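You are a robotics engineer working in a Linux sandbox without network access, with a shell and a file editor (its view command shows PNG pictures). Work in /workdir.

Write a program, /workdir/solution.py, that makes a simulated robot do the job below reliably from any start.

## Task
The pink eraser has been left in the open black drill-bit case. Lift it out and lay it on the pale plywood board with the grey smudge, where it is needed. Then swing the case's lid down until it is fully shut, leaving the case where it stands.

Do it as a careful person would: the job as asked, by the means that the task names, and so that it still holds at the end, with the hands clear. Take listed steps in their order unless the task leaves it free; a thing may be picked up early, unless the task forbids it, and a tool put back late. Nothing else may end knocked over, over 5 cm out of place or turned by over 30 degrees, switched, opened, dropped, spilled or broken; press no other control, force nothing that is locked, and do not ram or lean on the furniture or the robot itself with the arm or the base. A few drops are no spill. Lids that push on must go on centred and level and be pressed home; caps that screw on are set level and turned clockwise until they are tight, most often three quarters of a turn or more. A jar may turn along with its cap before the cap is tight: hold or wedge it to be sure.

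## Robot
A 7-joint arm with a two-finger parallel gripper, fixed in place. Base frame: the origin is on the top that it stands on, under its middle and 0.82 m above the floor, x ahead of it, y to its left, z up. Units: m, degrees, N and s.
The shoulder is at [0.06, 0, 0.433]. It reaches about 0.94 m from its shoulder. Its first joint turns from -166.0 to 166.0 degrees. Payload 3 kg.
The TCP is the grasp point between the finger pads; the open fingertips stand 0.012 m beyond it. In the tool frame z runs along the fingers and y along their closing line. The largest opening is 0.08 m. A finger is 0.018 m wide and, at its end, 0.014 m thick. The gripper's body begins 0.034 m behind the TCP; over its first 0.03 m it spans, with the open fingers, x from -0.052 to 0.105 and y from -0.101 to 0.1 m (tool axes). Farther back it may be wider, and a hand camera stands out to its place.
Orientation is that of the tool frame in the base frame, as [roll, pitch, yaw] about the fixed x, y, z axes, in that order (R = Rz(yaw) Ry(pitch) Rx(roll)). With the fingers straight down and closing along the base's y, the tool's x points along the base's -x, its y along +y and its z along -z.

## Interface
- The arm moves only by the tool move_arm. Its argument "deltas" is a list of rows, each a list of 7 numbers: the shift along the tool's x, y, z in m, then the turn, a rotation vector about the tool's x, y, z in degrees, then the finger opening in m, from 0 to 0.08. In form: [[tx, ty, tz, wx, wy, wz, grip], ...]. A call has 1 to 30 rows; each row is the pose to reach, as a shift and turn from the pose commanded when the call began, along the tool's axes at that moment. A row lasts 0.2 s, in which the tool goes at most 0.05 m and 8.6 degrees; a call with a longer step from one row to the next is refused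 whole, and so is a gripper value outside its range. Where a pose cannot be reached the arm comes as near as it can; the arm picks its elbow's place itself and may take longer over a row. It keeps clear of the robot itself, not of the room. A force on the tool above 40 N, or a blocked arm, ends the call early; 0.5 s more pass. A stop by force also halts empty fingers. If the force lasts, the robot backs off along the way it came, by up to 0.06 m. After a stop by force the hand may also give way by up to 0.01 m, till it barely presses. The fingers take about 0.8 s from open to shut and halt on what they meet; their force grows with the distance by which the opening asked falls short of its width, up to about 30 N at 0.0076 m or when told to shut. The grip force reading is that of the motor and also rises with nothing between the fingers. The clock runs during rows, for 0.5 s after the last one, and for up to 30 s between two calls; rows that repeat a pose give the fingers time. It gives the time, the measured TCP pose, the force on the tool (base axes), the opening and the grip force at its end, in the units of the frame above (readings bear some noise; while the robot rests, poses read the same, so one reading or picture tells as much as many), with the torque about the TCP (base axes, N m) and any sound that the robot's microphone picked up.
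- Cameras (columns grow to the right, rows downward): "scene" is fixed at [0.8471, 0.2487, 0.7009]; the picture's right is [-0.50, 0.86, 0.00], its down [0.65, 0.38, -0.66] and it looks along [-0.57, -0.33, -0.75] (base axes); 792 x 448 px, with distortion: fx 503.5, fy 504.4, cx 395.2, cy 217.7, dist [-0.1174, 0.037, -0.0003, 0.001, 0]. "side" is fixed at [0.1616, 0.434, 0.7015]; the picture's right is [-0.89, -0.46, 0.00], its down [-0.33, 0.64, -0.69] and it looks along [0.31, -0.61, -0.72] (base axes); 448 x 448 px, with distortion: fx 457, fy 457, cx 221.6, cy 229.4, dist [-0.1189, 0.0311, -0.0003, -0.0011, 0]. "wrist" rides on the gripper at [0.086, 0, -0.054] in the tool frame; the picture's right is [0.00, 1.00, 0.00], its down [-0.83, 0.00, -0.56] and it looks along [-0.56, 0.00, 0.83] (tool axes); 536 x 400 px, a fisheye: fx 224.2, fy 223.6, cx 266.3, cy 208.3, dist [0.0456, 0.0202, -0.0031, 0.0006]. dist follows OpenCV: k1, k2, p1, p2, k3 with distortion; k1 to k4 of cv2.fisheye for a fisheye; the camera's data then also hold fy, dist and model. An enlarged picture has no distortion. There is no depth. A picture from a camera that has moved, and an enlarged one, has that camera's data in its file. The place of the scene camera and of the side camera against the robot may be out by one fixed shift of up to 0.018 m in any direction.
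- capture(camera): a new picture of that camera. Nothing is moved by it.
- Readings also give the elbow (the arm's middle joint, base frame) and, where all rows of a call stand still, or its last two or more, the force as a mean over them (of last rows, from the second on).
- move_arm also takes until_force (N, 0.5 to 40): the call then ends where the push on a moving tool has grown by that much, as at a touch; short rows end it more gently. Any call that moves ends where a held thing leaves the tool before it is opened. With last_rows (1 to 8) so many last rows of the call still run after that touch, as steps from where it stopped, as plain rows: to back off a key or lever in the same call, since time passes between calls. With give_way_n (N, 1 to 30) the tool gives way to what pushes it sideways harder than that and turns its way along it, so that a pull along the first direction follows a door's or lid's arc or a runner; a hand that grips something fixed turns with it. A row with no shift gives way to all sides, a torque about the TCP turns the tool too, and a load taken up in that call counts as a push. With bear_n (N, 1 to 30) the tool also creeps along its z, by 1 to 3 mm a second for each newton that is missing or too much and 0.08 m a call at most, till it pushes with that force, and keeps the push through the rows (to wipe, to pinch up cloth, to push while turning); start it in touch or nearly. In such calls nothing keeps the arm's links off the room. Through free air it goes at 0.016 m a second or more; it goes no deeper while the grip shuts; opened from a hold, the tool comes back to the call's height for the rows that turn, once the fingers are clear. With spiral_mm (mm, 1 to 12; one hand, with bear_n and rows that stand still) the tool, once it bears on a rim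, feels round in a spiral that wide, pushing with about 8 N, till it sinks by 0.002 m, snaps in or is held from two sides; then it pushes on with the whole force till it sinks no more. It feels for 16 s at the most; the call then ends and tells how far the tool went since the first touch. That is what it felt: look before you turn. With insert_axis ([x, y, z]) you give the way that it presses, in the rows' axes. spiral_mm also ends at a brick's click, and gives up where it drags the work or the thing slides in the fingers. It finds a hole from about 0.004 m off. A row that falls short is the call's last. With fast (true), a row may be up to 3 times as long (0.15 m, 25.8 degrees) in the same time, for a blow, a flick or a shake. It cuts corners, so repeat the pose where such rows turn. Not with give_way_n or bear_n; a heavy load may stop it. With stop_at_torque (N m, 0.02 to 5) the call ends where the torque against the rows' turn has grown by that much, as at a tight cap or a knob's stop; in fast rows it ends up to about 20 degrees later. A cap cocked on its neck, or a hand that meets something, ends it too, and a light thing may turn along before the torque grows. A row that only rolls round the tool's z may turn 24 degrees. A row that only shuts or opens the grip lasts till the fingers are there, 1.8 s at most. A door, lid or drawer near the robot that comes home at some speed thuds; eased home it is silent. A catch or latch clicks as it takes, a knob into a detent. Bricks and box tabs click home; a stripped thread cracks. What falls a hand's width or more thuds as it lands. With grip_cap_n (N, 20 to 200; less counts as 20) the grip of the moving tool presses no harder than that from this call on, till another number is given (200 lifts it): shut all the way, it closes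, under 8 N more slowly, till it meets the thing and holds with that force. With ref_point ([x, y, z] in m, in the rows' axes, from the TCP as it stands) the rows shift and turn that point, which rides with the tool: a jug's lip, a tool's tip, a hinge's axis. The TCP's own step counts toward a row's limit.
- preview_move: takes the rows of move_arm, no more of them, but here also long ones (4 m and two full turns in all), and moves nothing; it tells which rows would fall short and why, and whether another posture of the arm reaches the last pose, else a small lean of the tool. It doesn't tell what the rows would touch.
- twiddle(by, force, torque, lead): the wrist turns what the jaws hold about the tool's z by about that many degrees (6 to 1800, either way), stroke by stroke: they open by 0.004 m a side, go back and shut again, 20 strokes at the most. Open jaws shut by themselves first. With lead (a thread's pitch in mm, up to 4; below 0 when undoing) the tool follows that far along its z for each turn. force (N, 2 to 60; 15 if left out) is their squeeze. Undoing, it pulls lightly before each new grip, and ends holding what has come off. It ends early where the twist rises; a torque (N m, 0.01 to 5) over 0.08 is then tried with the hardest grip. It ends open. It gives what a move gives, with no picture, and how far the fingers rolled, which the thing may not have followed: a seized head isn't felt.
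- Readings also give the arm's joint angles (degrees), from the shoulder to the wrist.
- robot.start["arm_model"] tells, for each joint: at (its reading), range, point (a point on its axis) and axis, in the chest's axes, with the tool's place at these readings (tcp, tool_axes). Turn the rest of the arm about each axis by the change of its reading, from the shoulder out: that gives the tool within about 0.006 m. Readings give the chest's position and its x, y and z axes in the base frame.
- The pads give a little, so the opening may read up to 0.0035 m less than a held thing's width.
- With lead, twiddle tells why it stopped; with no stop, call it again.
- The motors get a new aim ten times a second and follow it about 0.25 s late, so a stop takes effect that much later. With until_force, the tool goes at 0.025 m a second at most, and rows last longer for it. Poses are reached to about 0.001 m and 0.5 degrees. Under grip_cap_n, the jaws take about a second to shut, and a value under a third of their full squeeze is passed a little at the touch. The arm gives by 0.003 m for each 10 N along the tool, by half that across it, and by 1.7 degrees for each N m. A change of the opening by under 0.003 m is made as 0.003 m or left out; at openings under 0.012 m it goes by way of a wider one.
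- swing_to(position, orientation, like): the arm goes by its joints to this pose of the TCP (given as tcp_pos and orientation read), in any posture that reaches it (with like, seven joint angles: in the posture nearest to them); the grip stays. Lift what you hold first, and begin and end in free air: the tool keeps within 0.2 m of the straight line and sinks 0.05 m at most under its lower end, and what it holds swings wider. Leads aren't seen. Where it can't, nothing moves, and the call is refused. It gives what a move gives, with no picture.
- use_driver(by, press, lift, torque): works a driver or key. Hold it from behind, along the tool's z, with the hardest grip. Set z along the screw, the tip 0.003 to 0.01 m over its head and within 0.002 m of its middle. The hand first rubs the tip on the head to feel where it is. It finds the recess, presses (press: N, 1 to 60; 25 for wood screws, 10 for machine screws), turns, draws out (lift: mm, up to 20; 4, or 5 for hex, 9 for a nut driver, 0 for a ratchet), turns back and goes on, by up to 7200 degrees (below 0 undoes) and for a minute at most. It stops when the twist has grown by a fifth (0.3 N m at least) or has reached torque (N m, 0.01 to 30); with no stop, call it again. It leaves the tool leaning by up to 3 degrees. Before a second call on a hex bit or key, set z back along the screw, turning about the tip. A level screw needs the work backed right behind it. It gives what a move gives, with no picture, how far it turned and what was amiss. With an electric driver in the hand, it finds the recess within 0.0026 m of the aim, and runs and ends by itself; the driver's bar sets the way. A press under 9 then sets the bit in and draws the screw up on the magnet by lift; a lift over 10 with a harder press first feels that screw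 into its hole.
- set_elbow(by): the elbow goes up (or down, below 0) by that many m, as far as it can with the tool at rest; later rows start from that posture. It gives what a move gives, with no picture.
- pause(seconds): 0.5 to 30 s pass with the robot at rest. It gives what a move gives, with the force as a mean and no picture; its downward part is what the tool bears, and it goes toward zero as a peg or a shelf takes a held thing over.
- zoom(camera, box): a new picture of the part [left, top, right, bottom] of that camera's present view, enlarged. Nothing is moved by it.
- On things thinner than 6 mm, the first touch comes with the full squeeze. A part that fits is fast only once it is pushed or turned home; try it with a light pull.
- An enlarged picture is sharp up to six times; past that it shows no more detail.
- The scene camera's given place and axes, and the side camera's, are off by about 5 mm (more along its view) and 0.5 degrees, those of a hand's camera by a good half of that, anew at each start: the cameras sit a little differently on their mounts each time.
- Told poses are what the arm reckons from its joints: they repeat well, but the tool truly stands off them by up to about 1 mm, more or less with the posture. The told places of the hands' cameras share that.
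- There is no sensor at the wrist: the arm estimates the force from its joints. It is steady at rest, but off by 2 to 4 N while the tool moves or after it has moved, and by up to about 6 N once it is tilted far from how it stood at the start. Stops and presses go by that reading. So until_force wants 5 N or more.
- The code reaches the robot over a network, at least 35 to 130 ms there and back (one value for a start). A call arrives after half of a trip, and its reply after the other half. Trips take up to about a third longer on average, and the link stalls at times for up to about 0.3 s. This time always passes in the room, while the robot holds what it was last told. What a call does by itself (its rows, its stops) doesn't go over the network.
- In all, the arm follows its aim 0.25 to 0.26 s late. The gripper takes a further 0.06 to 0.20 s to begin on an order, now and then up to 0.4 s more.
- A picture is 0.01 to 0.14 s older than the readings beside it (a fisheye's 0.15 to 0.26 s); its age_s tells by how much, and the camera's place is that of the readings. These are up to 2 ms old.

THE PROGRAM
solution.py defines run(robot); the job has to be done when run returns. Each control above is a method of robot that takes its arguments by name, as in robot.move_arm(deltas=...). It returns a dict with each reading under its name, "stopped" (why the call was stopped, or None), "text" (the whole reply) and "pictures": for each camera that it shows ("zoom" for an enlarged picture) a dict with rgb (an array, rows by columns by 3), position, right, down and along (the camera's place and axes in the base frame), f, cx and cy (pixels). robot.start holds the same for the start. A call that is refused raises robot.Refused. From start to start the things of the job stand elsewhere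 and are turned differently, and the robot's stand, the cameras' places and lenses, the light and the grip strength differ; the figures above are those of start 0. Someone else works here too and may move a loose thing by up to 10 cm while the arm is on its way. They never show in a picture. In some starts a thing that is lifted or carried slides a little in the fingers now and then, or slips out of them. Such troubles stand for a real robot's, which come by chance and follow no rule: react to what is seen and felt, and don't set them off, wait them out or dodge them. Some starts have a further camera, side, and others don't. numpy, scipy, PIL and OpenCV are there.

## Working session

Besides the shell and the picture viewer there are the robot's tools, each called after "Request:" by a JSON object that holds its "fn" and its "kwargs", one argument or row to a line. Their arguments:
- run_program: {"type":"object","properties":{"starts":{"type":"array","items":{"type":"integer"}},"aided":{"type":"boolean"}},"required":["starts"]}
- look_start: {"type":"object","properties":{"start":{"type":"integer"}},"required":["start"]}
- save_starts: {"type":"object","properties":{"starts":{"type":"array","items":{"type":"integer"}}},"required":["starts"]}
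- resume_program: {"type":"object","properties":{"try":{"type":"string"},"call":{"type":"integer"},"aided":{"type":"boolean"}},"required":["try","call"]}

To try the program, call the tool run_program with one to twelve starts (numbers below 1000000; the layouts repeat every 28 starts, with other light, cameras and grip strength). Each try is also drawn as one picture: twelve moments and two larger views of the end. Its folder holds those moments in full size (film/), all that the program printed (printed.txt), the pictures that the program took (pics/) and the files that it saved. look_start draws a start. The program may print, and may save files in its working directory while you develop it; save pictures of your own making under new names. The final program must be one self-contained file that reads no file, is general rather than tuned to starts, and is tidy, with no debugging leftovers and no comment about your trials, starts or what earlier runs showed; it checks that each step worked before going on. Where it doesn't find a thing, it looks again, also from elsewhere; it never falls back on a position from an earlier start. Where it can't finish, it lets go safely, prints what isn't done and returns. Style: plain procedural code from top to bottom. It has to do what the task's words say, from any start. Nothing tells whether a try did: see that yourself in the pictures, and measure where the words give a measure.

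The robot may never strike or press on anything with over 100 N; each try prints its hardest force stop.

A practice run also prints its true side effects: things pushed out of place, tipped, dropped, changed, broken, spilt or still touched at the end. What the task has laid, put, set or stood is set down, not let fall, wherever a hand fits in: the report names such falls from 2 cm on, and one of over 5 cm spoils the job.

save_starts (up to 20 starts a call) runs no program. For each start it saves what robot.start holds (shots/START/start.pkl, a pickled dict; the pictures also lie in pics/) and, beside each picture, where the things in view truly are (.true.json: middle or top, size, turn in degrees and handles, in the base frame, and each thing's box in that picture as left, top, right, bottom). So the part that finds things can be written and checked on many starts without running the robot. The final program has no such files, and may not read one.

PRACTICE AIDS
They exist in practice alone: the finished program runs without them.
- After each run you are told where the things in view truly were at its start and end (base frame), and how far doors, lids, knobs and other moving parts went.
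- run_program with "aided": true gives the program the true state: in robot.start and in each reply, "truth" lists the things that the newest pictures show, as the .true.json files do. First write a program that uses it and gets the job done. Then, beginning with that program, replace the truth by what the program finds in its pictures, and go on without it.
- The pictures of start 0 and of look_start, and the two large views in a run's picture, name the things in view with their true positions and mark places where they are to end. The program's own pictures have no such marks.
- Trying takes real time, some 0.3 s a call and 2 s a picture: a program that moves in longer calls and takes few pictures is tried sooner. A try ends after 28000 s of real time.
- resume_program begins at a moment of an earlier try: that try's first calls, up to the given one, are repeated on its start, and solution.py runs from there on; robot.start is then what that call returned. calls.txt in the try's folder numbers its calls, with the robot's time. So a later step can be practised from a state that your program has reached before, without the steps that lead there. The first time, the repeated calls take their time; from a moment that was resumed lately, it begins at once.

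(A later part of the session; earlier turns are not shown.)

Request:
{"fn": "run_program", "kwargs": {
  "starts": [211,212,213,214,215,216,217,218,219,220,221,222]
}}

```text
start 211: the program ran to its end; ended at 52 s after 35 calls; force stops 0; side effects: none; picture: runs/011_start211/film.png
truly, at the start (base frame, m): pink eraser middle [0.35, 0.05, 0.011], turned 90.0 degrees; plywood layout board middle [0.55, 0.08, 0.006], turned 90.0 degrees; bit case lid middle [0.35, 0.102, 0.049], turned to 120.2 degrees (shut 0.0, open 120.0); drill bit case middle [0.35, 0.05, 0.01], turned 0.0 degrees; tall pine block middle [0.407, 0.357, 0.076], turned 90.0 degrees; tall pine block middle [0.407, 0.319, 0.076], turned 90.0 degrees; tall pine block middle [0.367, 0.396, 0.076], turned 90.0 degrees; tall pine block middle [0.327, 0.357, 0.076], turned 90.0 degrees; medium pine block middle [0.367, 0.319, 0.051], turned 90.0 degrees; medium pine block middle [0.446, 0.319, 0.051], turned 90.0 degrees; tall pine block middle [0.287, 0.319, 0.076], turned 90.0 degrees; tall pine block middle [0.526, 0.357, 0.076], turned 90.0 degrees; medium pine block middle [0.486, 0.319, 0.051], turned 90.0 degrees; medium pine block middle [0.486, 0.396, 0.051], turned 90.0 degrees; short pine block middle [0.367, 0.357, 0.025], turned 90.0 degrees; medium pine block middle [0.287, 0.357, 0.051], turned 90.0 degrees
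truly, at the end (base frame, m): pink eraser middle [0.554, 0.079, 0.019], turned 89.0 degrees; plywood layout board middle [0.55, 0.08, 0.006], turned 90.0 degrees; bit case lid middle [0.349, 0.045, 0.022], turned to -0.0 degrees (shut 0.0, open 120.0); drill bit case middle [0.349, 0.047, 0.01], turned -1.0 degrees; tall pine block middle [0.407, 0.319, 0.076], turned 90.0 degrees; tall pine block middle [0.287, 0.319, 0.076], turned 90.0 degrees; medium pine block middle [0.367, 0.319, 0.051], turned 90.0 degrees; short pine block middle [0.327, 0.319, 0.025], turned 90.0 degrees; medium pine block middle [0.446, 0.319, 0.051], turned 90.0 degrees; medium pine block middle [0.247, 0.319, 0.051], turned 90.0 degrees; tall pine block middle [0.327, 0.357, 0.076], turned 90.0 degrees; tall pine block middle [0.407, 0.357, 0.076], turned 90.0 degrees; medium pine block middle [0.486, 0.319, 0.051], turned 90.0 degrees; medium pine block middle [0.208, 0.319, 0.051], turned 90.0 degrees; medium pine block middle [0.247, 0.357, 0.051], turned 90.0 degrees; medium pine block middle [0.168, 0.319, 0.051], turned 90.0 degrees
truly, parts that move: bit case lid turns from 0 (shut) to 120 (open) degrees: 120.2 at the start, -0 to 120.3 on the way, -0 at the end
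The eraser lies on the board and the case is shut.

start 212: the program ran to its end; ended at 58 s after 35 calls; force stops 0; side effects: none; picture: runs/011_start212/film.png
truly, at the start (base frame, m): pink eraser middle [0.35, 0.05, 0.011], turned 90.0 degrees; plywood layout board middle [0.55, 0.08, 0.006], turned 90.0 degrees; bit case lid middle [0.35, 0.102, 0.049], turned to 120.2 degrees (shut 0.0, open 120.0); drill bit case middle [0.35, 0.05, 0.01], turned 0.0 degrees; tall pine block middle [0.287, 0.319, 0.076], turned 90.0 degrees; tall pine block middle [0.327, 0.357, 0.076], turned 90.0 degrees; tall pine block middle [0.247, 0.396, 0.076], turned 90.0 degrees; tall pine block middle [0.207, 0.357, 0.076], turned 90.0 degrees; tall pine block middle [0.367, 0.396, 0.076], turned 90.0 degrees; medium pine block middle [0.287, 0.358, 0.051], turned 90.0 degrees; medium pine block middle [0.247, 0.319, 0.051], turned 90.0 degrees; tall pine block middle [0.406, 0.319, 0.076], turned 90.0 degrees; medium pine block middle [0.247, 0.357, 0.051], turned 90.0 degrees; tall pine block middle [0.406, 0.358, 0.076], turned 90.0 degrees; medium pine block middle [0.287, 0.396, 0.051], turned 90.0 degrees; medium pine block middle [0.367, 0.319, 0.051], turned 90.0 degrees
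truly, at the end (base frame, m): pink eraser middle [0.551, 0.081, 0.019], turned 90.0 degrees; plywood layout board middle [0.55, 0.08, 0.006], turned 90.0 degrees; bit case lid middle [0.35, 0.047, 0.022], turned to -0.0 degrees (shut 0.0, open 120.0); drill bit case middle [0.35, 0.049, 0.01], turned 0.0 degrees; tall pine block middle [0.406, 0.319, 0.076], turned 90.0 degrees; tall pine block middle [0.287, 0.319, 0.076], turned 90.0 degrees; medium pine block middle [0.367, 0.319, 0.051], turned 90.0 degrees; short pine block middle [0.327, 0.319, 0.025], turned 90.0 degrees; medium pine block middle [0.446, 0.319, 0.051], turned 90.0 degrees; medium pine block middle [0.247, 0.319, 0.051], turned 90.0 degrees; tall pine block middle [0.327, 0.357, 0.076], turned 90.0 degrees; medium pine block middle [0.486, 0.319, 0.051], turned 90.0 degrees; tall pine block middle [0.406, 0.358, 0.076], turned 90.0 degrees; medium pine block middle [0.207, 0.319, 0.051], turned 90.0 degrees; medium pine block middle [0.247, 0.357, 0.051], turned 90.0 degrees; medium pine block middle [0.168, 0.319, 0.051], turned 90.0 degrees
truly, parts that move: bit case lid turns from 0 (shut) to 120 (open) degrees: 120.2 at the start, -0 to 120.2 on the way, -0 at the end
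The eraser lies on the board and the case is shut.

start 213: the program ran to its end; ended at 51 s after 35 calls; force stops 0; side effects: none; picture: runs/011_start213/film.png
truly, at the start (base frame, m): pink eraser middle [0.45, 0.05, 0.011], turned 90.0 degrees; plywood layout board middle [0.65, 0.08, 0.006], turned 90.0 degrees; bit case lid middle [0.45, 0.102, 0.049], turned to 120.2 degrees (shut 0.0, open 120.0); drill bit case middle [0.45, 0.05, 0.01], turned 0.0 degrees; tall pine block middle [0.387, 0.319, 0.076], turned 90.0 degrees; tall pine block middle [0.506, 0.319, 0.076], turned 90.0 degrees; tall pine block middle [0.427, 0.358, 0.076], turned 90.0 degrees; medium pine block middle [0.467, 0.319, 0.051], turned 90.0 degrees; medium pine block middle [0.347, 0.319, 0.051], turned 90.0 degrees; tall pine block middle [0.506, 0.358, 0.076], turned 90.0 degrees; medium pine block middle [0.307, 0.319, 0.051], turned 90.0 degrees; tall pine block middle [0.307, 0.357, 0.076], turned 90.0 degrees; short pine block middle [0.427, 0.319, 0.025], turned 90.0 degrees; medium pine block middle [0.387, 0.358, 0.051], turned 90.0 degrees; medium pine block middle [0.546, 0.319, 0.051], turned 90.0 degrees; medium pine block middle [0.347, 0.358, 0.051], turned 90.0 degrees
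truly, at the end (base frame, m): pink eraser middle [0.653, 0.081, 0.019], turned 90.0 degrees; plywood layout board middle [0.65, 0.08, 0.006], turned 90.0 degrees; bit case lid middle [0.451, 0.047, 0.022], turned to -0.0 degrees (shut 0.0, open 120.0); drill bit case middle [0.451, 0.049, 0.01], turned 0.0 degrees; tall pine block middle [0.506, 0.319, 0.076], turned 90.0 degrees; tall pine block middle [0.387, 0.319, 0.076], turned 90.0 degrees; medium pine block middle [0.467, 0.319, 0.051], turned 90.0 degrees; short pine block middle [0.427, 0.319, 0.025], turned 90.0 degrees; medium pine block middle [0.546, 0.319, 0.051], turned 90.0 degrees; medium pine block middle [0.347, 0.319, 0.051], turned 90.0 degrees; tall pine block middle [0.427, 0.358, 0.076], turned 90.0 degrees; medium pine block middle [0.586, 0.319, 0.051], turned 90.0 degrees; tall pine block middle [0.506, 0.358, 0.076], turned 90.0 degrees; medium pine block middle [0.307, 0.319, 0.051], turned 90.0 degrees; medium pine block middle [0.347, 0.358, 0.051], turned 90.0 degrees; medium pine block middle [0.268, 0.319, 0.051], turned 90.0 degrees
truly, parts that move: bit case lid turns from 0 (shut) to 120 (open) degrees: 120.2 at the start, -0 to 120.3 on the way, -0 at the end
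The eraser lies on the board and the case is shut.

start 214: the program ran to its end; ended at 51 s after 35 calls; force stops 0; side effects: none; picture: runs/011_start214/film.png
truly, at the start (base frame, m): pink eraser middle [0.35, 0.05, 0.011], turned 90.0 degrees; plywood layout board middle [0.55, 0.08, 0.006], turned 90.0 degrees; bit case lid middle [0.35, 0.102, 0.049], turned to 120.2 degrees (shut 0.0, open 120.0); drill bit case middle [0.35, 0.05, 0.01], turned 0.0 degrees; tall pine block middle [0.327, 0.357, 0.076], turned 90.0 degrees; tall pine block middle [0.247, 0.395, 0.076], turned 90.0 degrees; tall pine block middle [0.287, 0.319, 0.076], turned 90.0 degrees; tall pine block middle [0.367, 0.396, 0.076], turned 90.0 degrees; tall pine block middle [0.208, 0.357, 0.076], turned 90.0 degrees; medium pine block middle [0.287, 0.396, 0.051], turned 90.0 degrees; medium pine block middle [0.287, 0.357, 0.051], turned 90.0 degrees; tall pine block middle [0.407, 0.357, 0.076], turned 90.0 degrees; medium pine block middle [0.247, 0.357, 0.051], turned 90.0 degrees; tall pine block middle [0.168, 0.396, 0.076], turned 90.0 degrees; tall pine block middle [0.407, 0.319, 0.076], turned 90.0 degrees; medium pine block middle [0.247, 0.319, 0.051], turned 90.0 degrees
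truly, at the end (base frame, m): pink eraser middle [0.553, 0.082, 0.019], turned 89.0 degrees; plywood layout board middle [0.55, 0.08, 0.006], turned 90.0 degrees; bit case lid middle [0.349, 0.047, 0.022], turned to -0.0 degrees (shut 0.0, open 120.0); drill bit case middle [0.349, 0.049, 0.01], turned 0.0 degrees; tall pine block middle [0.407, 0.319, 0.076], turned 90.0 degrees; tall pine block middle [0.287, 0.319, 0.076], turned 90.0 degrees; medium pine block middle [0.367, 0.319, 0.051], turned 90.0 degrees; short pine block middle [0.327, 0.319, 0.025], turned 90.0 degrees; medium pine block middle [0.446, 0.319, 0.051], turned 90.0 degrees; medium pine block middle [0.247, 0.319, 0.051], turned 90.0 degrees; tall pine block middle [0.327, 0.357, 0.076], turned 90.0 degrees; medium pine block middle [0.486, 0.319, 0.051], turned 90.0 degrees; tall pine block middle [0.407, 0.357, 0.076], turned 90.0 degrees; medium pine block middle [0.208, 0.319, 0.051], turned 90.0 degrees; medium pine block middle [0.247, 0.357, 0.051], turned 90.0 degrees; medium pine block middle [0.168, 0.319, 0.051], turned 90.0 degrees
truly, parts that move: bit case lid turns from 0 (shut) to 120 (open) degrees: 120.2 at the start, -0 to 120.3 on the way, -0 at the end
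The eraser lies on the board and the case is shut.

start 215: the program ran to its end; ended at 57 s after 36 calls; force stops 0; side effects: none; picture: runs/011_start215/film.png
truly, at the start (base frame, m): pink eraser middle [0.35, 0.0, 0.011], turned 90.0 degrees; plywood layout board middle [0.55, 0.03, 0.006], turned 90.0 degrees; bit case lid middle [0.35, 0.052, 0.049], turned to 120.2 degrees (shut 0.0, open 120.0); drill bit case middle [0.35, 0.0, 0.01], turned 0.0 degrees
truly, at the end (base frame, m): pink eraser middle [0.552, 0.032, 0.019], turned 90.0 degrees; plywood layout board middle [0.55, 0.03, 0.006], turned 90.0 degrees; bit case lid middle [0.35, -0.003, 0.022], turned to -0.0 degrees (shut 0.0, open 120.0); drill bit case middle [0.35, -0.001, 0.01], turned 0.0 degrees; tall pine block middle [0.406, 0.269, 0.076], turned 90.0 degrees; tall pine block middle [0.287, 0.269, 0.076], turned 90.0 degrees; medium pine block middle [0.367, 0.269, 0.051], turned 90.0 degrees; short pine block middle [0.327, 0.269, 0.025], turned 90.0 degrees; medium pine block middle [0.446, 0.269, 0.051], turned 90.0 degrees; medium pine block middle [0.247, 0.269, 0.051], turned 90.0 degrees; tall pine block middle [0.327, 0.307, 0.076], turned 90.0 degrees; medium pine block middle [0.486, 0.269, 0.051], turned 90.0 degrees; tall pine block middle [0.406, 0.308, 0.076], turned 90.0 degrees; medium pine block middle [0.207, 0.269, 0.051], turned 90.0 degrees; medium pine block middle [0.247, 0.307, 0.051], turned 90.0 degrees; medium pine block middle [0.168, 0.269, 0.051], turned 90.0 degrees
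truly, parts that move: bit case lid turns from 0 (shut) to 120 (open) degrees: 120.2 at the start, -0 to 120.2 on the way, -0 at the end
The eraser lies on the board and the case is shut.

start 216: the program ran to its end; ended at 56 s after 36 calls; force stops 0; side effects: none; picture: runs/011_start216/film.png
truly, at the start (base frame, m): pink eraser middle [0.35, 0.0, 0.011], turned 90.0 degrees; plywood layout board middle [0.55, 0.03, 0.006], turned 90.0 degrees; bit case lid middle [0.35, 0.052, 0.049], turned to 120.2 degrees (shut 0.0, open 120.0); drill bit case middle [0.35, 0.0, 0.01], turned 0.0 degrees; tall pine block middle [0.406, 0.269, 0.076], turned 90.0 degrees; medium pine block middle [0.486, 0.269, 0.051], turned 90.0 degrees; medium pine block middle [0.446, 0.269, 0.051], turned 90.0 degrees; tall pine block middle [0.526, 0.308, 0.076], turned 90.0 degrees; tall pine block middle [0.406, 0.308, 0.076], turned 90.0 degrees; tall pine block middle [0.605, 0.269, 0.076], turned 90.0 degrees; medium pine block middle [0.566, 0.269, 0.051], turned 90.0 degrees; tall pine block middle [0.566, 0.307, 0.076], turned 90.0 degrees; medium pine block middle [0.367, 0.269, 0.051], turned 90.0 degrees; short pine block middle [0.526, 0.269, 0.025], turned 90.0 degrees; tall pine block middle [0.643, 0.269, 0.076], turned 90.0 degrees; tall pine block middle [0.327, 0.307, 0.076], turned 90.0 degrees
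truly, at the end (base frame, m): pink eraser middle [0.552, 0.031, 0.019], turned 90.0 degrees; plywood layout board middle [0.55, 0.03, 0.006], turned 90.0 degrees; bit case lid middle [0.349, -0.004, 0.022], turned to -0.0 degrees (shut 0.0, open 120.0); drill bit case middle [0.349, -0.002, 0.01], turned 0.0 degrees; tall pine block middle [0.406, 0.269, 0.076], turned 90.0 degrees; tall pine block middle [0.287, 0.269, 0.076], turned 90.0 degrees; medium pine block middle [0.367, 0.269, 0.051], turned 90.0 degrees; short pine block middle [0.327, 0.269, 0.025], turned 90.0 degrees; medium pine block middle [0.446, 0.269, 0.051], turned 90.0 degrees; medium pine block middle [0.247, 0.269, 0.051], turned 90.0 degrees; tall pine block middle [0.327, 0.307, 0.076], turned 90.0 degrees; medium pine block middle [0.486, 0.269, 0.051], turned 90.0 degrees; tall pine block middle [0.406, 0.308, 0.076], turned 90.0 degrees; medium pine block middle [0.207, 0.269, 0.051], turned 90.0 degrees; medium pine block middle [0.287, 0.308, 0.051], turned 90.0 degrees; medium pine block middle [0.247, 0.307, 0.051], turned 90.0 degrees
truly, parts that move: bit case lid turns from 0 (shut) to 120 (open) degrees: 120.2 at the start, -0 to 120.3 on the way, -0 at the end
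The eraser lies on the board and the case is shut.

start 217: the program ran to its end; ended at 50 s after 35 calls; force stops 0; side effects: none; picture: runs/011_start217/film.png
truly, at the start (base frame, m): pink eraser middle [0.45, 0.05, 0.011], turned 90.0 degrees; plywood layout board middle [0.65, 0.08, 0.006], turned 90.0 degrees; bit case lid middle [0.45, 0.102, 0.049], turned to 120.2 degrees (shut 0.0, open 120.0); drill bit case middle [0.45, 0.05, 0.01], turned 0.0 degrees; tall pine block middle [0.506, 0.319, 0.076], turned 90.0 degrees; tall pine block middle [0.506, 0.358, 0.076], turned 90.0 degrees; tall pine block middle [0.427, 0.358, 0.076], turned 90.0 degrees; medium pine block middle [0.467, 0.319, 0.051], turned 90.0 degrees; tall pine block middle [0.387, 0.319, 0.076], turned 90.0 degrees; medium pine block middle [0.546, 0.319, 0.051], turned 90.0 degrees; tall pine block middle [0.467, 0.396, 0.076], turned 90.0 degrees; medium pine block middle [0.586, 0.319, 0.051], turned 90.0 degrees; tall pine block middle [0.626, 0.358, 0.076], turned 90.0 degrees; short pine block middle [0.427, 0.319, 0.025], turned 90.0 degrees; medium pine block middle [0.387, 0.358, 0.051], turned 90.0 degrees; short pine block middle [0.467, 0.358, 0.025], turned 90.0 degrees
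truly, at the end (base frame, m): pink eraser middle [0.654, 0.081, 0.019], turned 90.0 degrees; plywood layout board middle [0.65, 0.08, 0.006], turned 90.0 degrees; bit case lid middle [0.45, 0.047, 0.022], turned to -0.0 degrees (shut 0.0, open 120.0); drill bit case middle [0.45, 0.049, 0.01], turned 0.0 degrees; tall pine block middle [0.506, 0.319, 0.076], turned 90.0 degrees; tall pine block middle [0.387, 0.319, 0.076], turned 90.0 degrees; medium pine block middle [0.467, 0.319, 0.051], turned 90.0 degrees; short pine block middle [0.427, 0.319, 0.025], turned 90.0 degrees; medium pine block middle [0.546, 0.319, 0.051], turned 90.0 degrees; medium pine block middle [0.347, 0.319, 0.051], turned 90.0 degrees; tall pine block middle [0.427, 0.358, 0.076], turned 90.0 degrees; medium pine block middle [0.586, 0.319, 0.051], turned 90.0 degrees; tall pine block middle [0.506, 0.358, 0.076], turned 90.0 degrees; medium pine block middle [0.307, 0.319, 0.051], turned 90.0 degrees; medium pine block middle [0.347, 0.358, 0.051], turned 90.0 degrees; medium pine block middle [0.268, 0.319, 0.051], turned 90.0 degrees
truly, parts that move: bit case lid turns from 0 (shut) to 120 (open) degrees: 120.2 at the start, -0 to 120.2 on the way, -0 at the end
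The eraser lies on the board and the case is shut.

start 218: the program ran to its end; ended at 55 s after 35 calls; force stops 0; side effects: none; picture: runs/011_start218/film.png
truly, at the start (base frame, m): pink eraser middle [0.35, 0.05, 0.011], turned 90.0 degrees; plywood layout board middle [0.55, 0.08, 0.006], turned 90.0 degrees; bit case lid middle [0.35, 0.102, 0.049], turned to 120.2 degrees (shut 0.0, open 120.0); drill bit case middle [0.35, 0.05, 0.01], turned 0.0 degrees; tall pine block middle [0.406, 0.319, 0.076], turned 90.0 degrees; tall pine block middle [0.406, 0.358, 0.076], turned 90.0 degrees; tall pine block middle [0.327, 0.357, 0.076], turned 90.0 degrees; medium pine block middle [0.367, 0.319, 0.051], turned 90.0 degrees; tall pine block middle [0.287, 0.319, 0.076], turned 90.0 degrees; tall pine block middle [0.367, 0.396, 0.076], turned 90.0 degrees; medium pine block middle [0.446, 0.319, 0.051], turned 90.0 degrees; medium pine block middle [0.486, 0.319, 0.051], turned 90.0 degrees; medium pine block middle [0.287, 0.358, 0.051], turned 90.0 degrees; short pine block middle [0.327, 0.319, 0.025], turned 90.0 degrees; short pine block middle [0.367, 0.358, 0.025], turned 90.0 degrees; tall pine block middle [0.526, 0.358, 0.076], turned 90.0 degrees
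truly, at the end (base frame, m): pink eraser middle [0.551, 0.083, 0.019], turned 90.0 degrees; plywood layout board middle [0.55, 0.08, 0.006], turned 90.0 degrees; bit case lid middle [0.35, 0.046, 0.022], turned to -0.0 degrees (shut 0.0, open 120.0); drill bit case middle [0.35, 0.048, 0.01], turned 1.0 degrees; tall pine block middle [0.406, 0.319, 0.076], turned 90.0 degrees; tall pine block middle [0.287, 0.319, 0.076], turned 90.0 degrees; medium pine block middle [0.367, 0.319, 0.051], turned 90.0 degrees; short pine block middle [0.327, 0.319, 0.025], turned 90.0 degrees; medium pine block middle [0.446, 0.319, 0.051], turned 90.0 degrees; medium pine block middle [0.247, 0.319, 0.051], turned 90.0 degrees; tall pine block middle [0.327, 0.357, 0.076], turned 90.0 degrees; medium pine block middle [0.486, 0.319, 0.051], turned 90.0 degrees; tall pine block middle [0.406, 0.358, 0.076], turned 90.0 degrees; medium pine block middle [0.207, 0.319, 0.051], turned 90.0 degrees; medium pine block middle [0.247, 0.357, 0.051], turned 90.0 degrees; medium pine block middle [0.168, 0.319, 0.051], turned 90.0 degrees
truly, parts that move: bit case lid turns from 0 (shut) to 120 (open) degrees: 120.2 at the start, -0 to 120.3 on the way, -0 at the end
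The eraser lies on the board and the case is shut.

start 219: the program ran to its end; ended at 51 s after 36 calls; force stops 0; side effects: none; picture: runs/011_start219/film.png
truly, at the start (base frame, m): pink eraser middle [0.45, 0.05, 0.011], turned 90.0 degrees; plywood layout board middle [0.65, 0.08, 0.006], turned 90.0 degrees; bit case lid middle [0.45, 0.102, 0.049], turned to 120.2 degrees (shut 0.0, open 120.0); drill bit case middle [0.45, 0.05, 0.01], turned 0.0 degrees; tall pine block middle [0.387, 0.319, 0.076], turned 90.0 degrees; tall pine block middle [0.427, 0.358, 0.076], turned 90.0 degrees; tall pine block middle [0.307, 0.357, 0.076], turned 90.0 degrees; medium pine block middle [0.347, 0.319, 0.051], turned 90.0 degrees; tall pine block middle [0.347, 0.396, 0.076], turned 90.0 degrees; medium pine block middle [0.387, 0.358, 0.051], turned 90.0 degrees; medium pine block middle [0.347, 0.358, 0.051], turned 90.0 degrees; medium pine block middle [0.307, 0.319, 0.051], turned 90.0 degrees; tall pine block middle [0.506, 0.319, 0.076], turned 90.0 degrees; medium pine block middle [0.467, 0.319, 0.051], turned 90.0 degrees; tall pine block middle [0.467, 0.396, 0.076], turned 90.0 degrees; tall pine block middle [0.506, 0.358, 0.076], turned 90.0 degrees
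truly, at the end (base frame, m): pink eraser middle [0.653, 0.08, 0.019], turned 90.0 degrees; plywood layout board middle [0.65, 0.08, 0.006], turned 90.0 degrees; bit case lid middle [0.45, 0.047, 0.022], turned to -0.0 degrees (shut 0.0, open 120.0); drill bit case middle [0.45, 0.049, 0.01], turned 0.0 degrees; tall pine block middle [0.506, 0.319, 0.076], turned 90.0 degrees; tall pine block middle [0.387, 0.319, 0.076], turned 90.0 degrees; medium pine block middle [0.467, 0.319, 0.051], turned 90.0 degrees; short pine block middle [0.427, 0.319, 0.025], turned 90.0 degrees; medium pine block middle [0.546, 0.319, 0.051], turned 90.0 degrees; medium pine block middle [0.347, 0.319, 0.051], turned 90.0 degrees; tall pine block middle [0.427, 0.358, 0.076], turned 90.0 degrees; medium pine block middle [0.586, 0.319, 0.051], turned 90.0 degrees; tall pine block middle [0.506, 0.358, 0.076], turned 90.0 degrees; medium pine block middle [0.307, 0.319, 0.051], turned 90.0 degrees; medium pine block middle [0.347, 0.358, 0.051], turned 90.0 degrees; medium pine block middle [0.268, 0.319, 0.051], turned 90.0 degrees
truly, parts that move: bit case lid turns from 0 (shut) to 120 (open) degrees: 120.2 at the start, -0 to 120.2 on the way, -0 at the end
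The eraser lies on the board and the case is shut.

start 220: the program ran to its end; ended at 51 s after 35 calls; force stops 0; side effects: none; picture: runs/011_start220/film.png
truly, at the start (base frame, m): pink eraser middle [0.45, 0.05, 0.011], turned 90.0 degrees; plywood layout board middle [0.65, 0.08, 0.006], turned 90.0 degrees; bit case lid middle [0.45, 0.102, 0.049], turned to 120.2 degrees (shut 0.0, open 120.0); drill bit case middle [0.45, 0.05, 0.01], turned 0.0 degrees; tall pine block middle [0.308, 0.357, 0.076], turned 90.0 degrees; tall pine block middle [0.347, 0.395, 0.076], turned 90.0 degrees; tall pine block middle [0.268, 0.396, 0.076], turned 90.0 degrees; tall pine block middle [0.387, 0.319, 0.076], turned 90.0 degrees; tall pine block middle [0.228, 0.319, 0.076], turned 90.0 degrees; tall pine block middle [0.427, 0.357, 0.076], turned 90.0 degrees; medium pine block middle [0.347, 0.357, 0.051], turned 90.0 degrees; medium pine block middle [0.308, 0.319, 0.051], turned 90.0 degrees; medium pine block middle [0.347, 0.319, 0.051], turned 90.0 degrees; medium pine block middle [0.268, 0.319, 0.051], turned 90.0 degrees; tall pine block middle [0.188, 0.357, 0.076], turned 90.0 degrees; medium pine block middle [0.387, 0.357, 0.051], turned 90.0 degrees
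truly, at the end (base frame, m): pink eraser middle [0.653, 0.082, 0.019], turned 90.0 degrees; plywood layout board middle [0.651, 0.08, 0.006], turned 90.0 degrees; bit case lid middle [0.45, 0.046, 0.022], turned to -0.0 degrees (shut 0.0, open 120.0); drill bit case middle [0.45, 0.048, 0.01], turned 0.0 degrees; tall pine block middle [0.507, 0.319, 0.076], turned 90.0 degrees; tall pine block middle [0.387, 0.319, 0.076], turned 90.0 degrees; medium pine block middle [0.467, 0.319, 0.051], turned 90.0 degrees; short pine block middle [0.427, 0.319, 0.025], turned 90.0 degrees; medium pine block middle [0.546, 0.319, 0.051], turned 90.0 degrees; medium pine block middle [0.347, 0.319, 0.051], turned 90.0 degrees; tall pine block middle [0.427, 0.357, 0.076], turned 90.0 degrees; medium pine block middle [0.586, 0.319, 0.051], turned 90.0 degrees; tall pine block middle [0.507, 0.357, 0.076], turned 90.0 degrees; medium pine block middle [0.308, 0.319, 0.051], turned 90.0 degrees; medium pine block middle [0.347, 0.357, 0.051], turned 90.0 degrees; medium pine block middle [0.268, 0.319, 0.051], turned 90.0 degrees
truly, parts that move: bit case lid turns from 0 (shut) to 120 (open) degrees: 120.2 at the start, -0 to 120.3 on the way, -0 at the end
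The eraser lies on the board and the case is shut.

start 221: the program ran to its end; ended at 60 s after 36 calls; force stops 0; side effects: none; picture: runs/011_start221/film.png
truly, at the start (base frame, m): pink eraser middle [0.3, 0.0, 0.011], turned 90.0 degrees; plywood layout board middle [0.5, 0.03, 0.006], turned 90.0 degrees; bit case lid middle [0.3, 0.052, 0.049], turned to 120.2 degrees (shut 0.0, open 120.0); drill bit case middle [0.3, 0.0, 0.01], turned 0.0 degrees; tall pine block middle [0.555, 0.269, 0.076], turned 90.0 degrees; tall pine block middle [0.593, 0.269, 0.076], turned 90.0 degrees; medium pine block middle [0.516, 0.269, 0.051], turned 90.0 degrees; tall pine block middle [0.516, 0.307, 0.076], turned 90.0 degrees; tall pine block middle [0.67, 0.269, 0.076], turned 90.0 degrees; tall pine block middle [0.476, 0.308, 0.076], turned 90.0 degrees; medium pine block middle [0.436, 0.269, 0.051], turned 90.0 degrees; short pine block middle [0.476, 0.269, 0.025], turned 90.0 degrees; medium pine block middle [0.555, 0.308, 0.051], turned 90.0 degrees; medium pine block middle [0.593, 0.308, 0.051], turned 90.0 degrees; medium pine block middle [0.396, 0.269, 0.051], turned 90.0 degrees; short pine block middle [0.631, 0.269, 0.025], turned 90.0 degrees
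truly, at the end (base frame, m): pink eraser middle [0.502, 0.027, 0.019], turned 90.0 degrees; plywood layout board middle [0.5, 0.03, 0.006], turned 90.0 degrees; bit case lid middle [0.3, -0.003, 0.022], turned to -0.0 degrees (shut 0.0, open 120.0); drill bit case middle [0.3, -0.001, 0.01], turned 0.0 degrees; tall pine block middle [0.356, 0.269, 0.076], turned 90.0 degrees; tall pine block middle [0.237, 0.269, 0.076], turned 90.0 degrees; medium pine block middle [0.317, 0.269, 0.051], turned 90.0 degrees; short pine block middle [0.277, 0.269, 0.025], turned 90.0 degrees; medium pine block middle [0.396, 0.269, 0.051], turned 90.0 degrees; medium pine block middle [0.197, 0.269, 0.051], turned 90.0 degrees; tall pine block middle [0.277, 0.307, 0.076], turned 90.0 degrees; medium pine block middle [0.436, 0.269, 0.051], turned 90.0 degrees; tall pine block middle [0.356, 0.308, 0.076], turned 90.0 degrees; medium pine block middle [0.157, 0.269, 0.051], turned 90.0 degrees; medium pine block middle [0.237, 0.308, 0.051], turned 90.0 degrees; medium pine block middle [0.197, 0.307, 0.051], turned 90.0 degrees
truly, parts that move: bit case lid turns from 0 (shut) to 120 (open) degrees: 120.2 at the start, -0 to 120.3 on the way, -0 at the end
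The eraser lies on the board and the case is shut.

start 222: the program ran to its end; ended at 57 s after 36 calls; force stops 0; side effects: none; picture: runs/011_start222/film.png
truly, at the start (base frame, m): pink eraser middle [0.35, 0.0, 0.011], turned 90.0 degrees; plywood layout board middle [0.55, 0.03, 0.006], turned 90.0 degrees; bit case lid middle [0.35, 0.052, 0.049], turned to 120.2 degrees (shut 0.0, open 120.0); drill bit case middle [0.35, 0.0, 0.01], turned 0.0 degrees; tall pine block middle [0.605, 0.269, 0.076], turned 90.0 degrees; medium pine block middle [0.566, 0.269, 0.051], turned 90.0 degrees; tall pine block middle [0.643, 0.269, 0.076], turned 90.0 degrees; medium pine block middle [0.486, 0.269, 0.051], turned 90.0 degrees; tall pine block middle [0.566, 0.307, 0.076], turned 90.0 degrees; tall pine block middle [0.526, 0.308, 0.076], turned 90.0 degrees; short pine block middle [0.526, 0.269, 0.025], turned 90.0 degrees; medium pine block middle [0.446, 0.269, 0.051], turned 90.0 degrees; tall pine block middle [0.406, 0.269, 0.076], turned 90.0 degrees; medium pine block middle [0.605, 0.308, 0.051], turned 90.0 degrees; tall pine block middle [0.72, 0.269, 0.076], turned 90.0 degrees; medium pine block middle [0.643, 0.308, 0.051], turned 90.0 degrees
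truly, at the end (base frame, m): pink eraser middle [0.554, 0.031, 0.019], turned 90.0 degrees; plywood layout board middle [0.55, 0.03, 0.006], turned 90.0 degrees; bit case lid middle [0.35, -0.003, 0.022], turned to -0.0 degrees (shut 0.0, open 120.0); drill bit case middle [0.35, -0.001, 0.01], turned 0.0 degrees; tall pine block middle [0.406, 0.269, 0.076], turned 90.0 degrees; tall pine block middle [0.287, 0.269, 0.076], turned 90.0 degrees; medium pine block middle [0.367, 0.269, 0.051], turned 90.0 degrees; short pine block middle [0.327, 0.269, 0.025], turned 90.0 degrees; medium pine block middle [0.446, 0.269, 0.051], turned 90.0 degrees; medium pine block middle [0.247, 0.269, 0.051], turned 90.0 degrees; tall pine block middle [0.327, 0.307, 0.076], turned 90.0 degrees; medium pine block middle [0.486, 0.269, 0.051], turned 90.0 degrees; tall pine block middle [0.406, 0.308, 0.076], turned 90.0 degrees; medium pine block middle [0.207, 0.269, 0.051], turned 90.0 degrees; medium pine block middle [0.247, 0.307, 0.051], turned 90.0 degrees; medium pine block middle [0.168, 0.269, 0.051], turned 90.0 degrees
truly, parts that move: bit case lid turns from 0 (shut) to 120 (open) degrees: 120.2 at the start, -0 to 120.2 on the way, -0 at the end
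The eraser lies on the board and the case is shut.
```

```bash
cd /workdir; wc -l sol_v1.py solution.py; python3 - <<'EOF'
import ast,re,collections
s=open('solution.py').read(); t=ast.parse(s)
names=[n.name for n in t.body if isinstance(n,ast.FunctionDef)]
print('dups',[k for k,v in collections.Counter(names).items() if v>1])
consts=[x.id for n in t.body if isinstance(n,ast.Assign) for x in ast.walk(n.targets[0]) if isinstance(x,ast.Name)]
print('unused',[n for n in names+consts if len(re.findall(r'\b'+n+r'\b',s))<2])
print('suspicious',re.findall(r'(?i)truth|open\(|debug|DEV|start \d|trial',s))
EOF
```

```text
  643 sol_v1.py
  707 solution.py
 1350 total
dups []
unused ['run']
suspicious []
```

Request:
{"fn": "run_program", "kwargs": {
  "starts": [223,224,225,226,227,228,229,230]
}}

```text
start 223: the program ran to its end; ended at 51 s after 35 calls; force stops 0; side effects: none; picture: runs/012_start223/film.png
truly, at the start (base frame, m): pink eraser middle [0.5, 0.05, 0.011], turned 90.0 degrees; plywood layout board middle [0.7, 0.08, 0.006], turned 90.0 degrees; bit case lid middle [0.5, 0.102, 0.049], turned to 120.2 degrees (shut 0.0, open 120.0); drill bit case middle [0.5, 0.05, 0.01], turned 0.0 degrees; tall pine block middle [0.556, 0.319, 0.076], turned 90.0 degrees
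truly, at the end (base frame, m): pink eraser middle [0.701, 0.082, 0.019], turned 90.0 degrees; plywood layout board middle [0.701, 0.081, 0.006], turned 90.0 degrees; bit case lid middle [0.5, 0.046, 0.022], turned to -0.0 degrees (shut 0.0, open 120.0); drill bit case middle [0.5, 0.048, 0.01], turned 0.0 degrees; tall pine block middle [0.556, 0.319, 0.076], turned 90.0 degrees; tall pine block middle [0.437, 0.319, 0.076], turned 90.0 degrees; medium pine block middle [0.517, 0.319, 0.051], turned 90.0 degrees; short pine block middle [0.477, 0.319, 0.025], turned 90.0 degrees; medium pine block middle [0.596, 0.319, 0.051], turned 90.0 degrees; medium pine block middle [0.397, 0.319, 0.051], turned 90.0 degrees; tall pine block middle [0.477, 0.358, 0.076], turned 90.0 degrees; medium pine block middle [0.636, 0.319, 0.051], turned 90.0 degrees; tall pine block middle [0.556, 0.358, 0.076], turned 90.0 degrees; medium pine block middle [0.357, 0.319, 0.051], turned 90.0 degrees; medium pine block middle [0.437, 0.358, 0.051], turned 90.0 degrees; short pine block middle [0.517, 0.358, 0.025], turned 90.0 degrees
truly, parts that move: bit case lid turns from 0 (shut) to 120 (open) degrees: 120.2 at the start, -0 to 120.2 on the way, -0 at the end
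The eraser lies on the board and the case is shut.

start 224: the program ran to its end; ended at 52 s after 35 calls; force stops 0; side effects: none; picture: runs/012_start224/film.png
truly, at the start (base frame, m): pink eraser middle [0.4, 0.05, 0.011], turned 90.0 degrees; plywood layout board middle [0.6, 0.08, 0.006], turned 90.0 degrees; bit case lid middle [0.4, 0.102, 0.049], turned to 120.2 degrees (shut 0.0, open 120.0); drill bit case middle [0.4, 0.05, 0.01], turned 0.0 degrees
truly, at the end (base frame, m): pink eraser middle [0.602, 0.081, 0.019], turned 91.0 degrees; plywood layout board middle [0.6, 0.08, 0.006], turned 90.0 degrees; bit case lid middle [0.4, 0.047, 0.022], turned to -0.0 degrees (shut 0.0, open 120.0); drill bit case middle [0.4, 0.049, 0.01], turned -1.0 degrees; tall pine block middle [0.456, 0.319, 0.076], turned 90.0 degrees; tall pine block middle [0.337, 0.319, 0.076], turned 90.0 degrees; medium pine block middle [0.417, 0.319, 0.051], turned 90.0 degrees; short pine block middle [0.377, 0.319, 0.025], turned 90.0 degrees; medium pine block middle [0.496, 0.319, 0.051], turned 90.0 degrees; medium pine block middle [0.297, 0.319, 0.051], turned 90.0 degrees; tall pine block middle [0.377, 0.357, 0.076], turned 90.0 degrees; medium pine block middle [0.536, 0.319, 0.051], turned 90.0 degrees; tall pine block middle [0.456, 0.358, 0.076], turned 90.0 degrees; medium pine block middle [0.257, 0.319, 0.051], turned 90.0 degrees; medium pine block middle [0.337, 0.358, 0.051], turned 90.0 degrees; short pine block middle [0.417, 0.358, 0.025], turned 90.0 degrees
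truly, parts that move: bit case lid turns from 0 (shut) to 120 (open) degrees: 120.2 at the start, -0 to 120.2 on the way, -0 at the end
The eraser lies on the board and the case is shut.

start 225: the program ran to its end; ended at 50 s after 35 calls; force stops 0; side effects: none; picture: runs/012_start225/film.png
truly, at the start (base frame, m): pink eraser middle [0.4, 0.0, 0.011], turned 90.0 degrees; plywood layout board middle [0.6, 0.03, 0.006], turned 90.0 degrees; bit case lid middle [0.4, 0.052, 0.049], turned to 120.2 degrees (shut 0.0, open 120.0); drill bit case middle [0.4, 0.0, 0.01], turned 0.0 degrees
truly, at the end (base frame, m): pink eraser middle [0.603, 0.031, 0.019], turned 89.0 degrees; plywood layout board middle [0.6, 0.03, 0.006], turned 90.0 degrees; bit case lid middle [0.399, -0.003, 0.022], turned to -0.0 degrees (shut 0.0, open 120.0); drill bit case middle [0.399, -0.001, 0.01], turned 0.0 degrees; tall pine block middle [0.457, 0.269, 0.076], turned 90.0 degrees; tall pine block middle [0.337, 0.269, 0.076], turned 90.0 degrees; medium pine block middle [0.417, 0.269, 0.051], turned 90.0 degrees; short pine block middle [0.377, 0.269, 0.025], turned 90.0 degrees; medium pine block middle [0.496, 0.269, 0.051], turned 90.0 degrees; medium pine block middle [0.297, 0.269, 0.051], turned 90.0 degrees; tall pine block middle [0.377, 0.307, 0.076], turned 90.0 degrees; medium pine block middle [0.536, 0.269, 0.051], turned 90.0 degrees; tall pine block middle [0.457, 0.307, 0.076], turned 90.0 degrees; medium pine block middle [0.258, 0.269, 0.051], turned 90.0 degrees; medium pine block middle [0.337, 0.307, 0.051], turned 90.0 degrees; short pine block middle [0.417, 0.307, 0.025], turned 90.0 degrees
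truly, parts that move: bit case lid turns from 0 (shut) to 120 (open) degrees: 120.2 at the start, -0 to 120.2 on the way, -0 at the end
The eraser lies on the board and the case is shut.

start 226: the program ran to its end; ended at 50 s after 35 calls; force stops 0; side effects: none; picture: runs/012_start226/film.png
truly, at the start (base frame, m): pink eraser middle [0.4, 0.05, 0.011], turned 90.0 degrees; plywood layout board middle [0.6, 0.08, 0.006], turned 90.0 degrees; bit case lid middle [0.4, 0.102, 0.049], turned to 120.2 degrees (shut 0.0, open 120.0); drill bit case middle [0.4, 0.05, 0.01], turned 0.0 degrees; tall pine block middle [0.457, 0.319, 0.076], turned 90.0 degrees; medium pine block middle [0.536, 0.319, 0.051], turned 90.0 degrees; medium pine block middle [0.496, 0.319, 0.051], turned 90.0 degrees; tall pine block middle [0.655, 0.319, 0.076], turned 90.0 degrees; medium pine block middle [0.616, 0.319, 0.051], turned 90.0 degrees; medium pine block middle [0.417, 0.319, 0.051], turned 90.0 degrees; short pine block middle [0.576, 0.319, 0.025], turned 90.0 degrees; tall pine block middle [0.576, 0.357, 0.076], turned 90.0 degrees; tall pine block middle [0.693, 0.319, 0.076], turned 90.0 degrees; tall pine block middle [0.457, 0.357, 0.076], turned 90.0 degrees; tall pine block middle [0.337, 0.319, 0.076], turned 90.0 degrees
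truly, at the end (base frame, m): pink eraser middle [0.601, 0.078, 0.019], turned 90.0 degrees; plywood layout board middle [0.6, 0.08, 0.006], turned 90.0 degrees; bit case lid middle [0.4, 0.046, 0.022], turned to -0.0 degrees (shut 0.0, open 120.0); drill bit case middle [0.4, 0.048, 0.01], turned -1.0 degrees; tall pine block middle [0.457, 0.319, 0.076], turned 90.0 degrees; tall pine block middle [0.337, 0.319, 0.076], turned 90.0 degrees; medium pine block middle [0.417, 0.319, 0.051], turned 90.0 degrees; short pine block middle [0.377, 0.319, 0.025], turned 90.0 degrees; medium pine block middle [0.496, 0.319, 0.051], turned 90.0 degrees; medium pine block middle [0.297, 0.319, 0.051], turned 90.0 degrees; tall pine block middle [0.377, 0.357, 0.076], turned 90.0 degrees; tall pine block middle [0.457, 0.357, 0.076], turned 90.0 degrees; medium pine block middle [0.536, 0.319, 0.051], turned 90.0 degrees; medium pine block middle [0.258, 0.319, 0.051], turned 90.0 degrees; medium pine block middle [0.337, 0.357, 0.051], turned 90.0 degrees; medium pine block middle [0.297, 0.357, 0.051], turned 90.0 degrees
truly, parts that move: bit case lid turns from 0 (shut) to 120 (open) degrees: 120.2 at the start, -0 to 120.2 on the way, -0 at the end
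The eraser lies on the board and the case is shut.

start 227: the program ran to its end; ended at 54 s after 35 calls; force stops 0; side effects: none; picture: runs/012_start227/film.png
truly, at the start (base frame, m): pink eraser middle [0.4, 0.05, 0.011], turned 90.0 degrees; plywood layout board middle [0.6, 0.08, 0.006], turned 90.0 degrees; bit case lid middle [0.4, 0.102, 0.049], turned to 120.2 degrees (shut 0.0, open 120.0); drill bit case middle [0.4, 0.05, 0.01], turned 0.0 degrees; tall pine block middle [0.257, 0.357, 0.076], turned 90.0 degrees; tall pine block middle [0.297, 0.396, 0.076], turned 90.0 degrees; tall pine block middle [0.218, 0.396, 0.076], turned 90.0 degrees; tall pine block middle [0.337, 0.319, 0.076], turned 90.0 degrees; tall pine block middle [0.178, 0.319, 0.076], turned 90.0 degrees; medium pine block middle [0.257, 0.319, 0.051], turned 90.0 degrees; medium pine block middle [0.297, 0.357, 0.051], turned 90.0 degrees; medium pine block middle [0.297, 0.319, 0.051], turned 90.0 degrees; tall pine block middle [0.377, 0.357, 0.076], turned 90.0 degrees; medium pine block middle [0.218, 0.319, 0.051], turned 90.0 degrees; tall pine block middle [0.138, 0.357, 0.076], turned 90.0 degrees; medium pine block middle [0.337, 0.358, 0.051], turned 90.0 degrees
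truly, at the end (base frame, m): pink eraser middle [0.601, 0.08, 0.019], turned 90.0 degrees; plywood layout board middle [0.6, 0.08, 0.006], turned 90.0 degrees; bit case lid middle [0.399, 0.047, 0.022], turned to -0.0 degrees (shut 0.0, open 120.0); drill bit case middle [0.399, 0.049, 0.01], turned 0.0 degrees; tall pine block middle [0.456, 0.319, 0.076], turned 90.0 degrees; tall pine block middle [0.337, 0.319, 0.076], turned 90.0 degrees; medium pine block middle [0.417, 0.319, 0.051], turned 90.0 degrees; short pine block middle [0.377, 0.319, 0.025], turned 90.0 degrees; medium pine block middle [0.496, 0.319, 0.051], turned 90.0 degrees; medium pine block middle [0.297, 0.319, 0.051], turned 90.0 degrees; tall pine block middle [0.377, 0.357, 0.076], turned 90.0 degrees; medium pine block middle [0.536, 0.319, 0.051], turned 90.0 degrees; tall pine block middle [0.456, 0.358, 0.076], turned 90.0 degrees; medium pine block middle [0.257, 0.319, 0.051], turned 90.0 degrees; medium pine block middle [0.297, 0.357, 0.051], turned 90.0 degrees; medium pine block middle [0.218, 0.319, 0.051], turned 90.0 degrees
truly, parts that move: bit case lid turns from 0 (shut) to 120 (open) degrees: 120.2 at the start, -0 to 120.3 on the way, -0 at the end
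The eraser lies on the board and the case is shut.

start 228: the program ran to its end; ended at 53 s after 35 calls; force stops 0; side effects: none; picture: runs/012_start228/film.png
truly, at the start (base frame, m): pink eraser middle [0.5, 0.05, 0.011], turned 90.0 degrees; plywood layout board middle [0.7, 0.08, 0.006], turned 90.0 degrees; bit case lid middle [0.5, 0.102, 0.049], turned to 120.2 degrees (shut 0.0, open 120.0); drill bit case middle [0.5, 0.05, 0.01], turned 0.0 degrees; tall pine block middle [0.357, 0.357, 0.076], turned 90.0 degrees; tall pine block middle [0.437, 0.319, 0.076], turned 90.0 degrees; medium pine block middle [0.357, 0.319, 0.051], turned 90.0 degrees; tall pine block middle [0.278, 0.319, 0.076], turned 90.0 degrees; medium pine block middle [0.397, 0.319, 0.051], turned 90.0 degrees; medium pine block middle [0.318, 0.319, 0.051], turned 90.0 degrees; tall pine block middle [0.397, 0.396, 0.076], turned 90.0 degrees; medium pine block middle [0.397, 0.358, 0.051], turned 90.0 degrees; tall pine block middle [0.318, 0.396, 0.076], turned 90.0 degrees; tall pine block middle [0.477, 0.358, 0.076], turned 90.0 degrees; medium pine block middle [0.437, 0.358, 0.051], turned 90.0 degrees; medium pine block middle [0.278, 0.357, 0.051], turned 90.0 degrees
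truly, at the end (base frame, m): pink eraser middle [0.702, 0.08, 0.019], turned 90.0 degrees; plywood layout board middle [0.701, 0.08, 0.006], turned 90.0 degrees; bit case lid middle [0.5, 0.047, 0.022], turned to -0.0 degrees (shut 0.0, open 120.0); drill bit case middle [0.5, 0.049, 0.01], turned 0.0 degrees; tall pine block middle [0.556, 0.319, 0.076], turned 90.0 degrees; tall pine block middle [0.437, 0.319, 0.076], turned 90.0 degrees; medium pine block middle [0.517, 0.319, 0.051], turned 90.0 degrees; short pine block middle [0.477, 0.319, 0.025], turned 90.0 degrees; medium pine block middle [0.596, 0.319, 0.051], turned 90.0 degrees; medium pine block middle [0.397, 0.319, 0.051], turned 90.0 degrees; tall pine block middle [0.477, 0.358, 0.076], turned 90.0 degrees; medium pine block middle [0.636, 0.319, 0.051], turned 90.0 degrees; tall pine block middle [0.556, 0.358, 0.076], turned 90.0 degrees; medium pine block middle [0.357, 0.319, 0.051], turned 90.0 degrees; medium pine block middle [0.397, 0.358, 0.051], turned 90.0 degrees; medium pine block middle [0.318, 0.319, 0.051], turned 90.0 degrees
truly, parts that move: bit case lid turns from 0 (shut) to 120 (open) degrees: 120.2 at the start, -0 to 120.2 on the way, -0 at the end
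The eraser lies on the board and the case is shut.

start 229: the program ran to its end; ended at 70 s after 49 calls; force stops 0; side effects: none; picture: runs/012_start229/film.png
truly, at the start (base frame, m): pink eraser middle [0.35, 0.05, 0.011], turned 90.0 degrees; plywood layout board middle [0.55, 0.08, 0.006], turned 90.0 degrees; bit case lid middle [0.35, 0.102, 0.049], turned to 120.2 degrees (shut 0.0, open 120.0); drill bit case middle [0.35, 0.05, 0.01], turned 0.0 degrees; tall pine block middle [0.406, 0.319, 0.076], turned 90.0 degrees; medium pine block middle [0.446, 0.319, 0.051], turned 90.0 degrees; medium pine block middle [0.486, 0.319, 0.051], turned 90.0 degrees; tall pine block middle [0.406, 0.358, 0.076], turned 90.0 degrees; medium pine block middle [0.367, 0.319, 0.051], turned 90.0 degrees; tall pine block middle [0.526, 0.358, 0.076], turned 90.0 degrees; medium pine block middle [0.566, 0.319, 0.051], turned 90.0 degrees; tall pine block middle [0.605, 0.319, 0.076], turned 90.0 degrees; short pine block middle [0.526, 0.319, 0.025], turned 90.0 degrees; tall pine block middle [0.566, 0.357, 0.076], turned 90.0 degrees; tall pine block middle [0.287, 0.319, 0.076], turned 90.0 degrees; tall pine block middle [0.327, 0.357, 0.076], turned 90.0 degrees
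truly, at the end (base frame, m): pink eraser middle [0.549, 0.08, 0.019], turned 91.0 degrees; plywood layout board middle [0.55, 0.08, 0.006], turned 90.0 degrees; bit case lid middle [0.349, 0.046, 0.022], turned to -0.0 degrees (shut 0.0, open 120.0); drill bit case middle [0.349, 0.048, 0.01], turned 1.0 degrees; tall pine block middle [0.406, 0.319, 0.076], turned 90.0 degrees; tall pine block middle [0.287, 0.319, 0.076], turned 90.0 degrees; medium pine block middle [0.367, 0.319, 0.051], turned 90.0 degrees; short pine block middle [0.327, 0.319, 0.025], turned 90.0 degrees; medium pine block middle [0.446, 0.319, 0.051], turned 90.0 degrees; medium pine block middle [0.247, 0.319, 0.051], turned 90.0 degrees; tall pine block middle [0.327, 0.357, 0.076], turned 90.0 degrees; medium pine block middle [0.486, 0.319, 0.051], turned 90.0 degrees; tall pine block middle [0.406, 0.358, 0.076], turned 90.0 degrees; medium pine block middle [0.207, 0.319, 0.051], turned 90.0 degrees; medium pine block middle [0.247, 0.357, 0.051], turned 90.0 degrees; medium pine block middle [0.168, 0.319, 0.051], turned 90.0 degrees
truly, parts that move: bit case lid turns from 0 (shut) to 120 (open) degrees: 120.2 at the start, -0 to 120.2 on the way, -0 at the end
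The eraser did not get to the board in the hand; picking it up again.
The eraser lies on the board and the case is shut.

start 230: the program ran to its end; ended at 52 s after 35 calls; force stops 0; side effects: none; picture: runs/012_start230/film.png
truly, at the start (base frame, m): pink eraser middle [0.45, 0.0, 0.011], turned 90.0 degrees; plywood layout board middle [0.65, 0.03, 0.006], turned 90.0 degrees; bit case lid middle [0.45, 0.052, 0.049], turned to 120.2 degrees (shut 0.0, open 120.0); drill bit case middle [0.45, 0.0, 0.01], turned 0.0 degrees; tall pine block middle [0.506, 0.269, 0.076], turned 90.0 degrees
truly, at the end (base frame, m): pink eraser middle [0.652, 0.029, 0.019], turned 90.0 degrees; plywood layout board middle [0.65, 0.03, 0.006], turned 90.0 degrees; bit case lid middle [0.449, -0.003, 0.022], turned to -0.0 degrees (shut 0.0, open 120.0); drill bit case middle [0.449, -0.001, 0.01], turned 0.0 degrees; tall pine block middle [0.506, 0.269, 0.076], turned 90.0 degrees; tall pine block middle [0.387, 0.269, 0.076], turned 90.0 degrees; medium pine block middle [0.467, 0.269, 0.051], turned 90.0 degrees; short pine block middle [0.427, 0.269, 0.025], turned 90.0 degrees; medium pine block middle [0.546, 0.269, 0.051], turned 90.0 degrees; medium pine block middle [0.347, 0.269, 0.051], turned 90.0 degrees; tall pine block middle [0.427, 0.308, 0.076], turned 90.0 degrees; medium pine block middle [0.586, 0.269, 0.051], turned 90.0 degrees; tall pine block middle [0.506, 0.308, 0.076], turned 90.0 degrees; medium pine block middle [0.307, 0.269, 0.051], turned 90.0 degrees; medium pine block middle [0.387, 0.308, 0.051], turned 90.0 degrees; medium pine block middle [0.347, 0.308, 0.051], turned 90.0 degrees
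truly, parts that move: bit case lid turns from 0 (shut) to 120 (open) degrees: 120.2 at the start, -0 to 120.5 on the way, -0 at the end
The eraser lies on the board and the case is shut.
```

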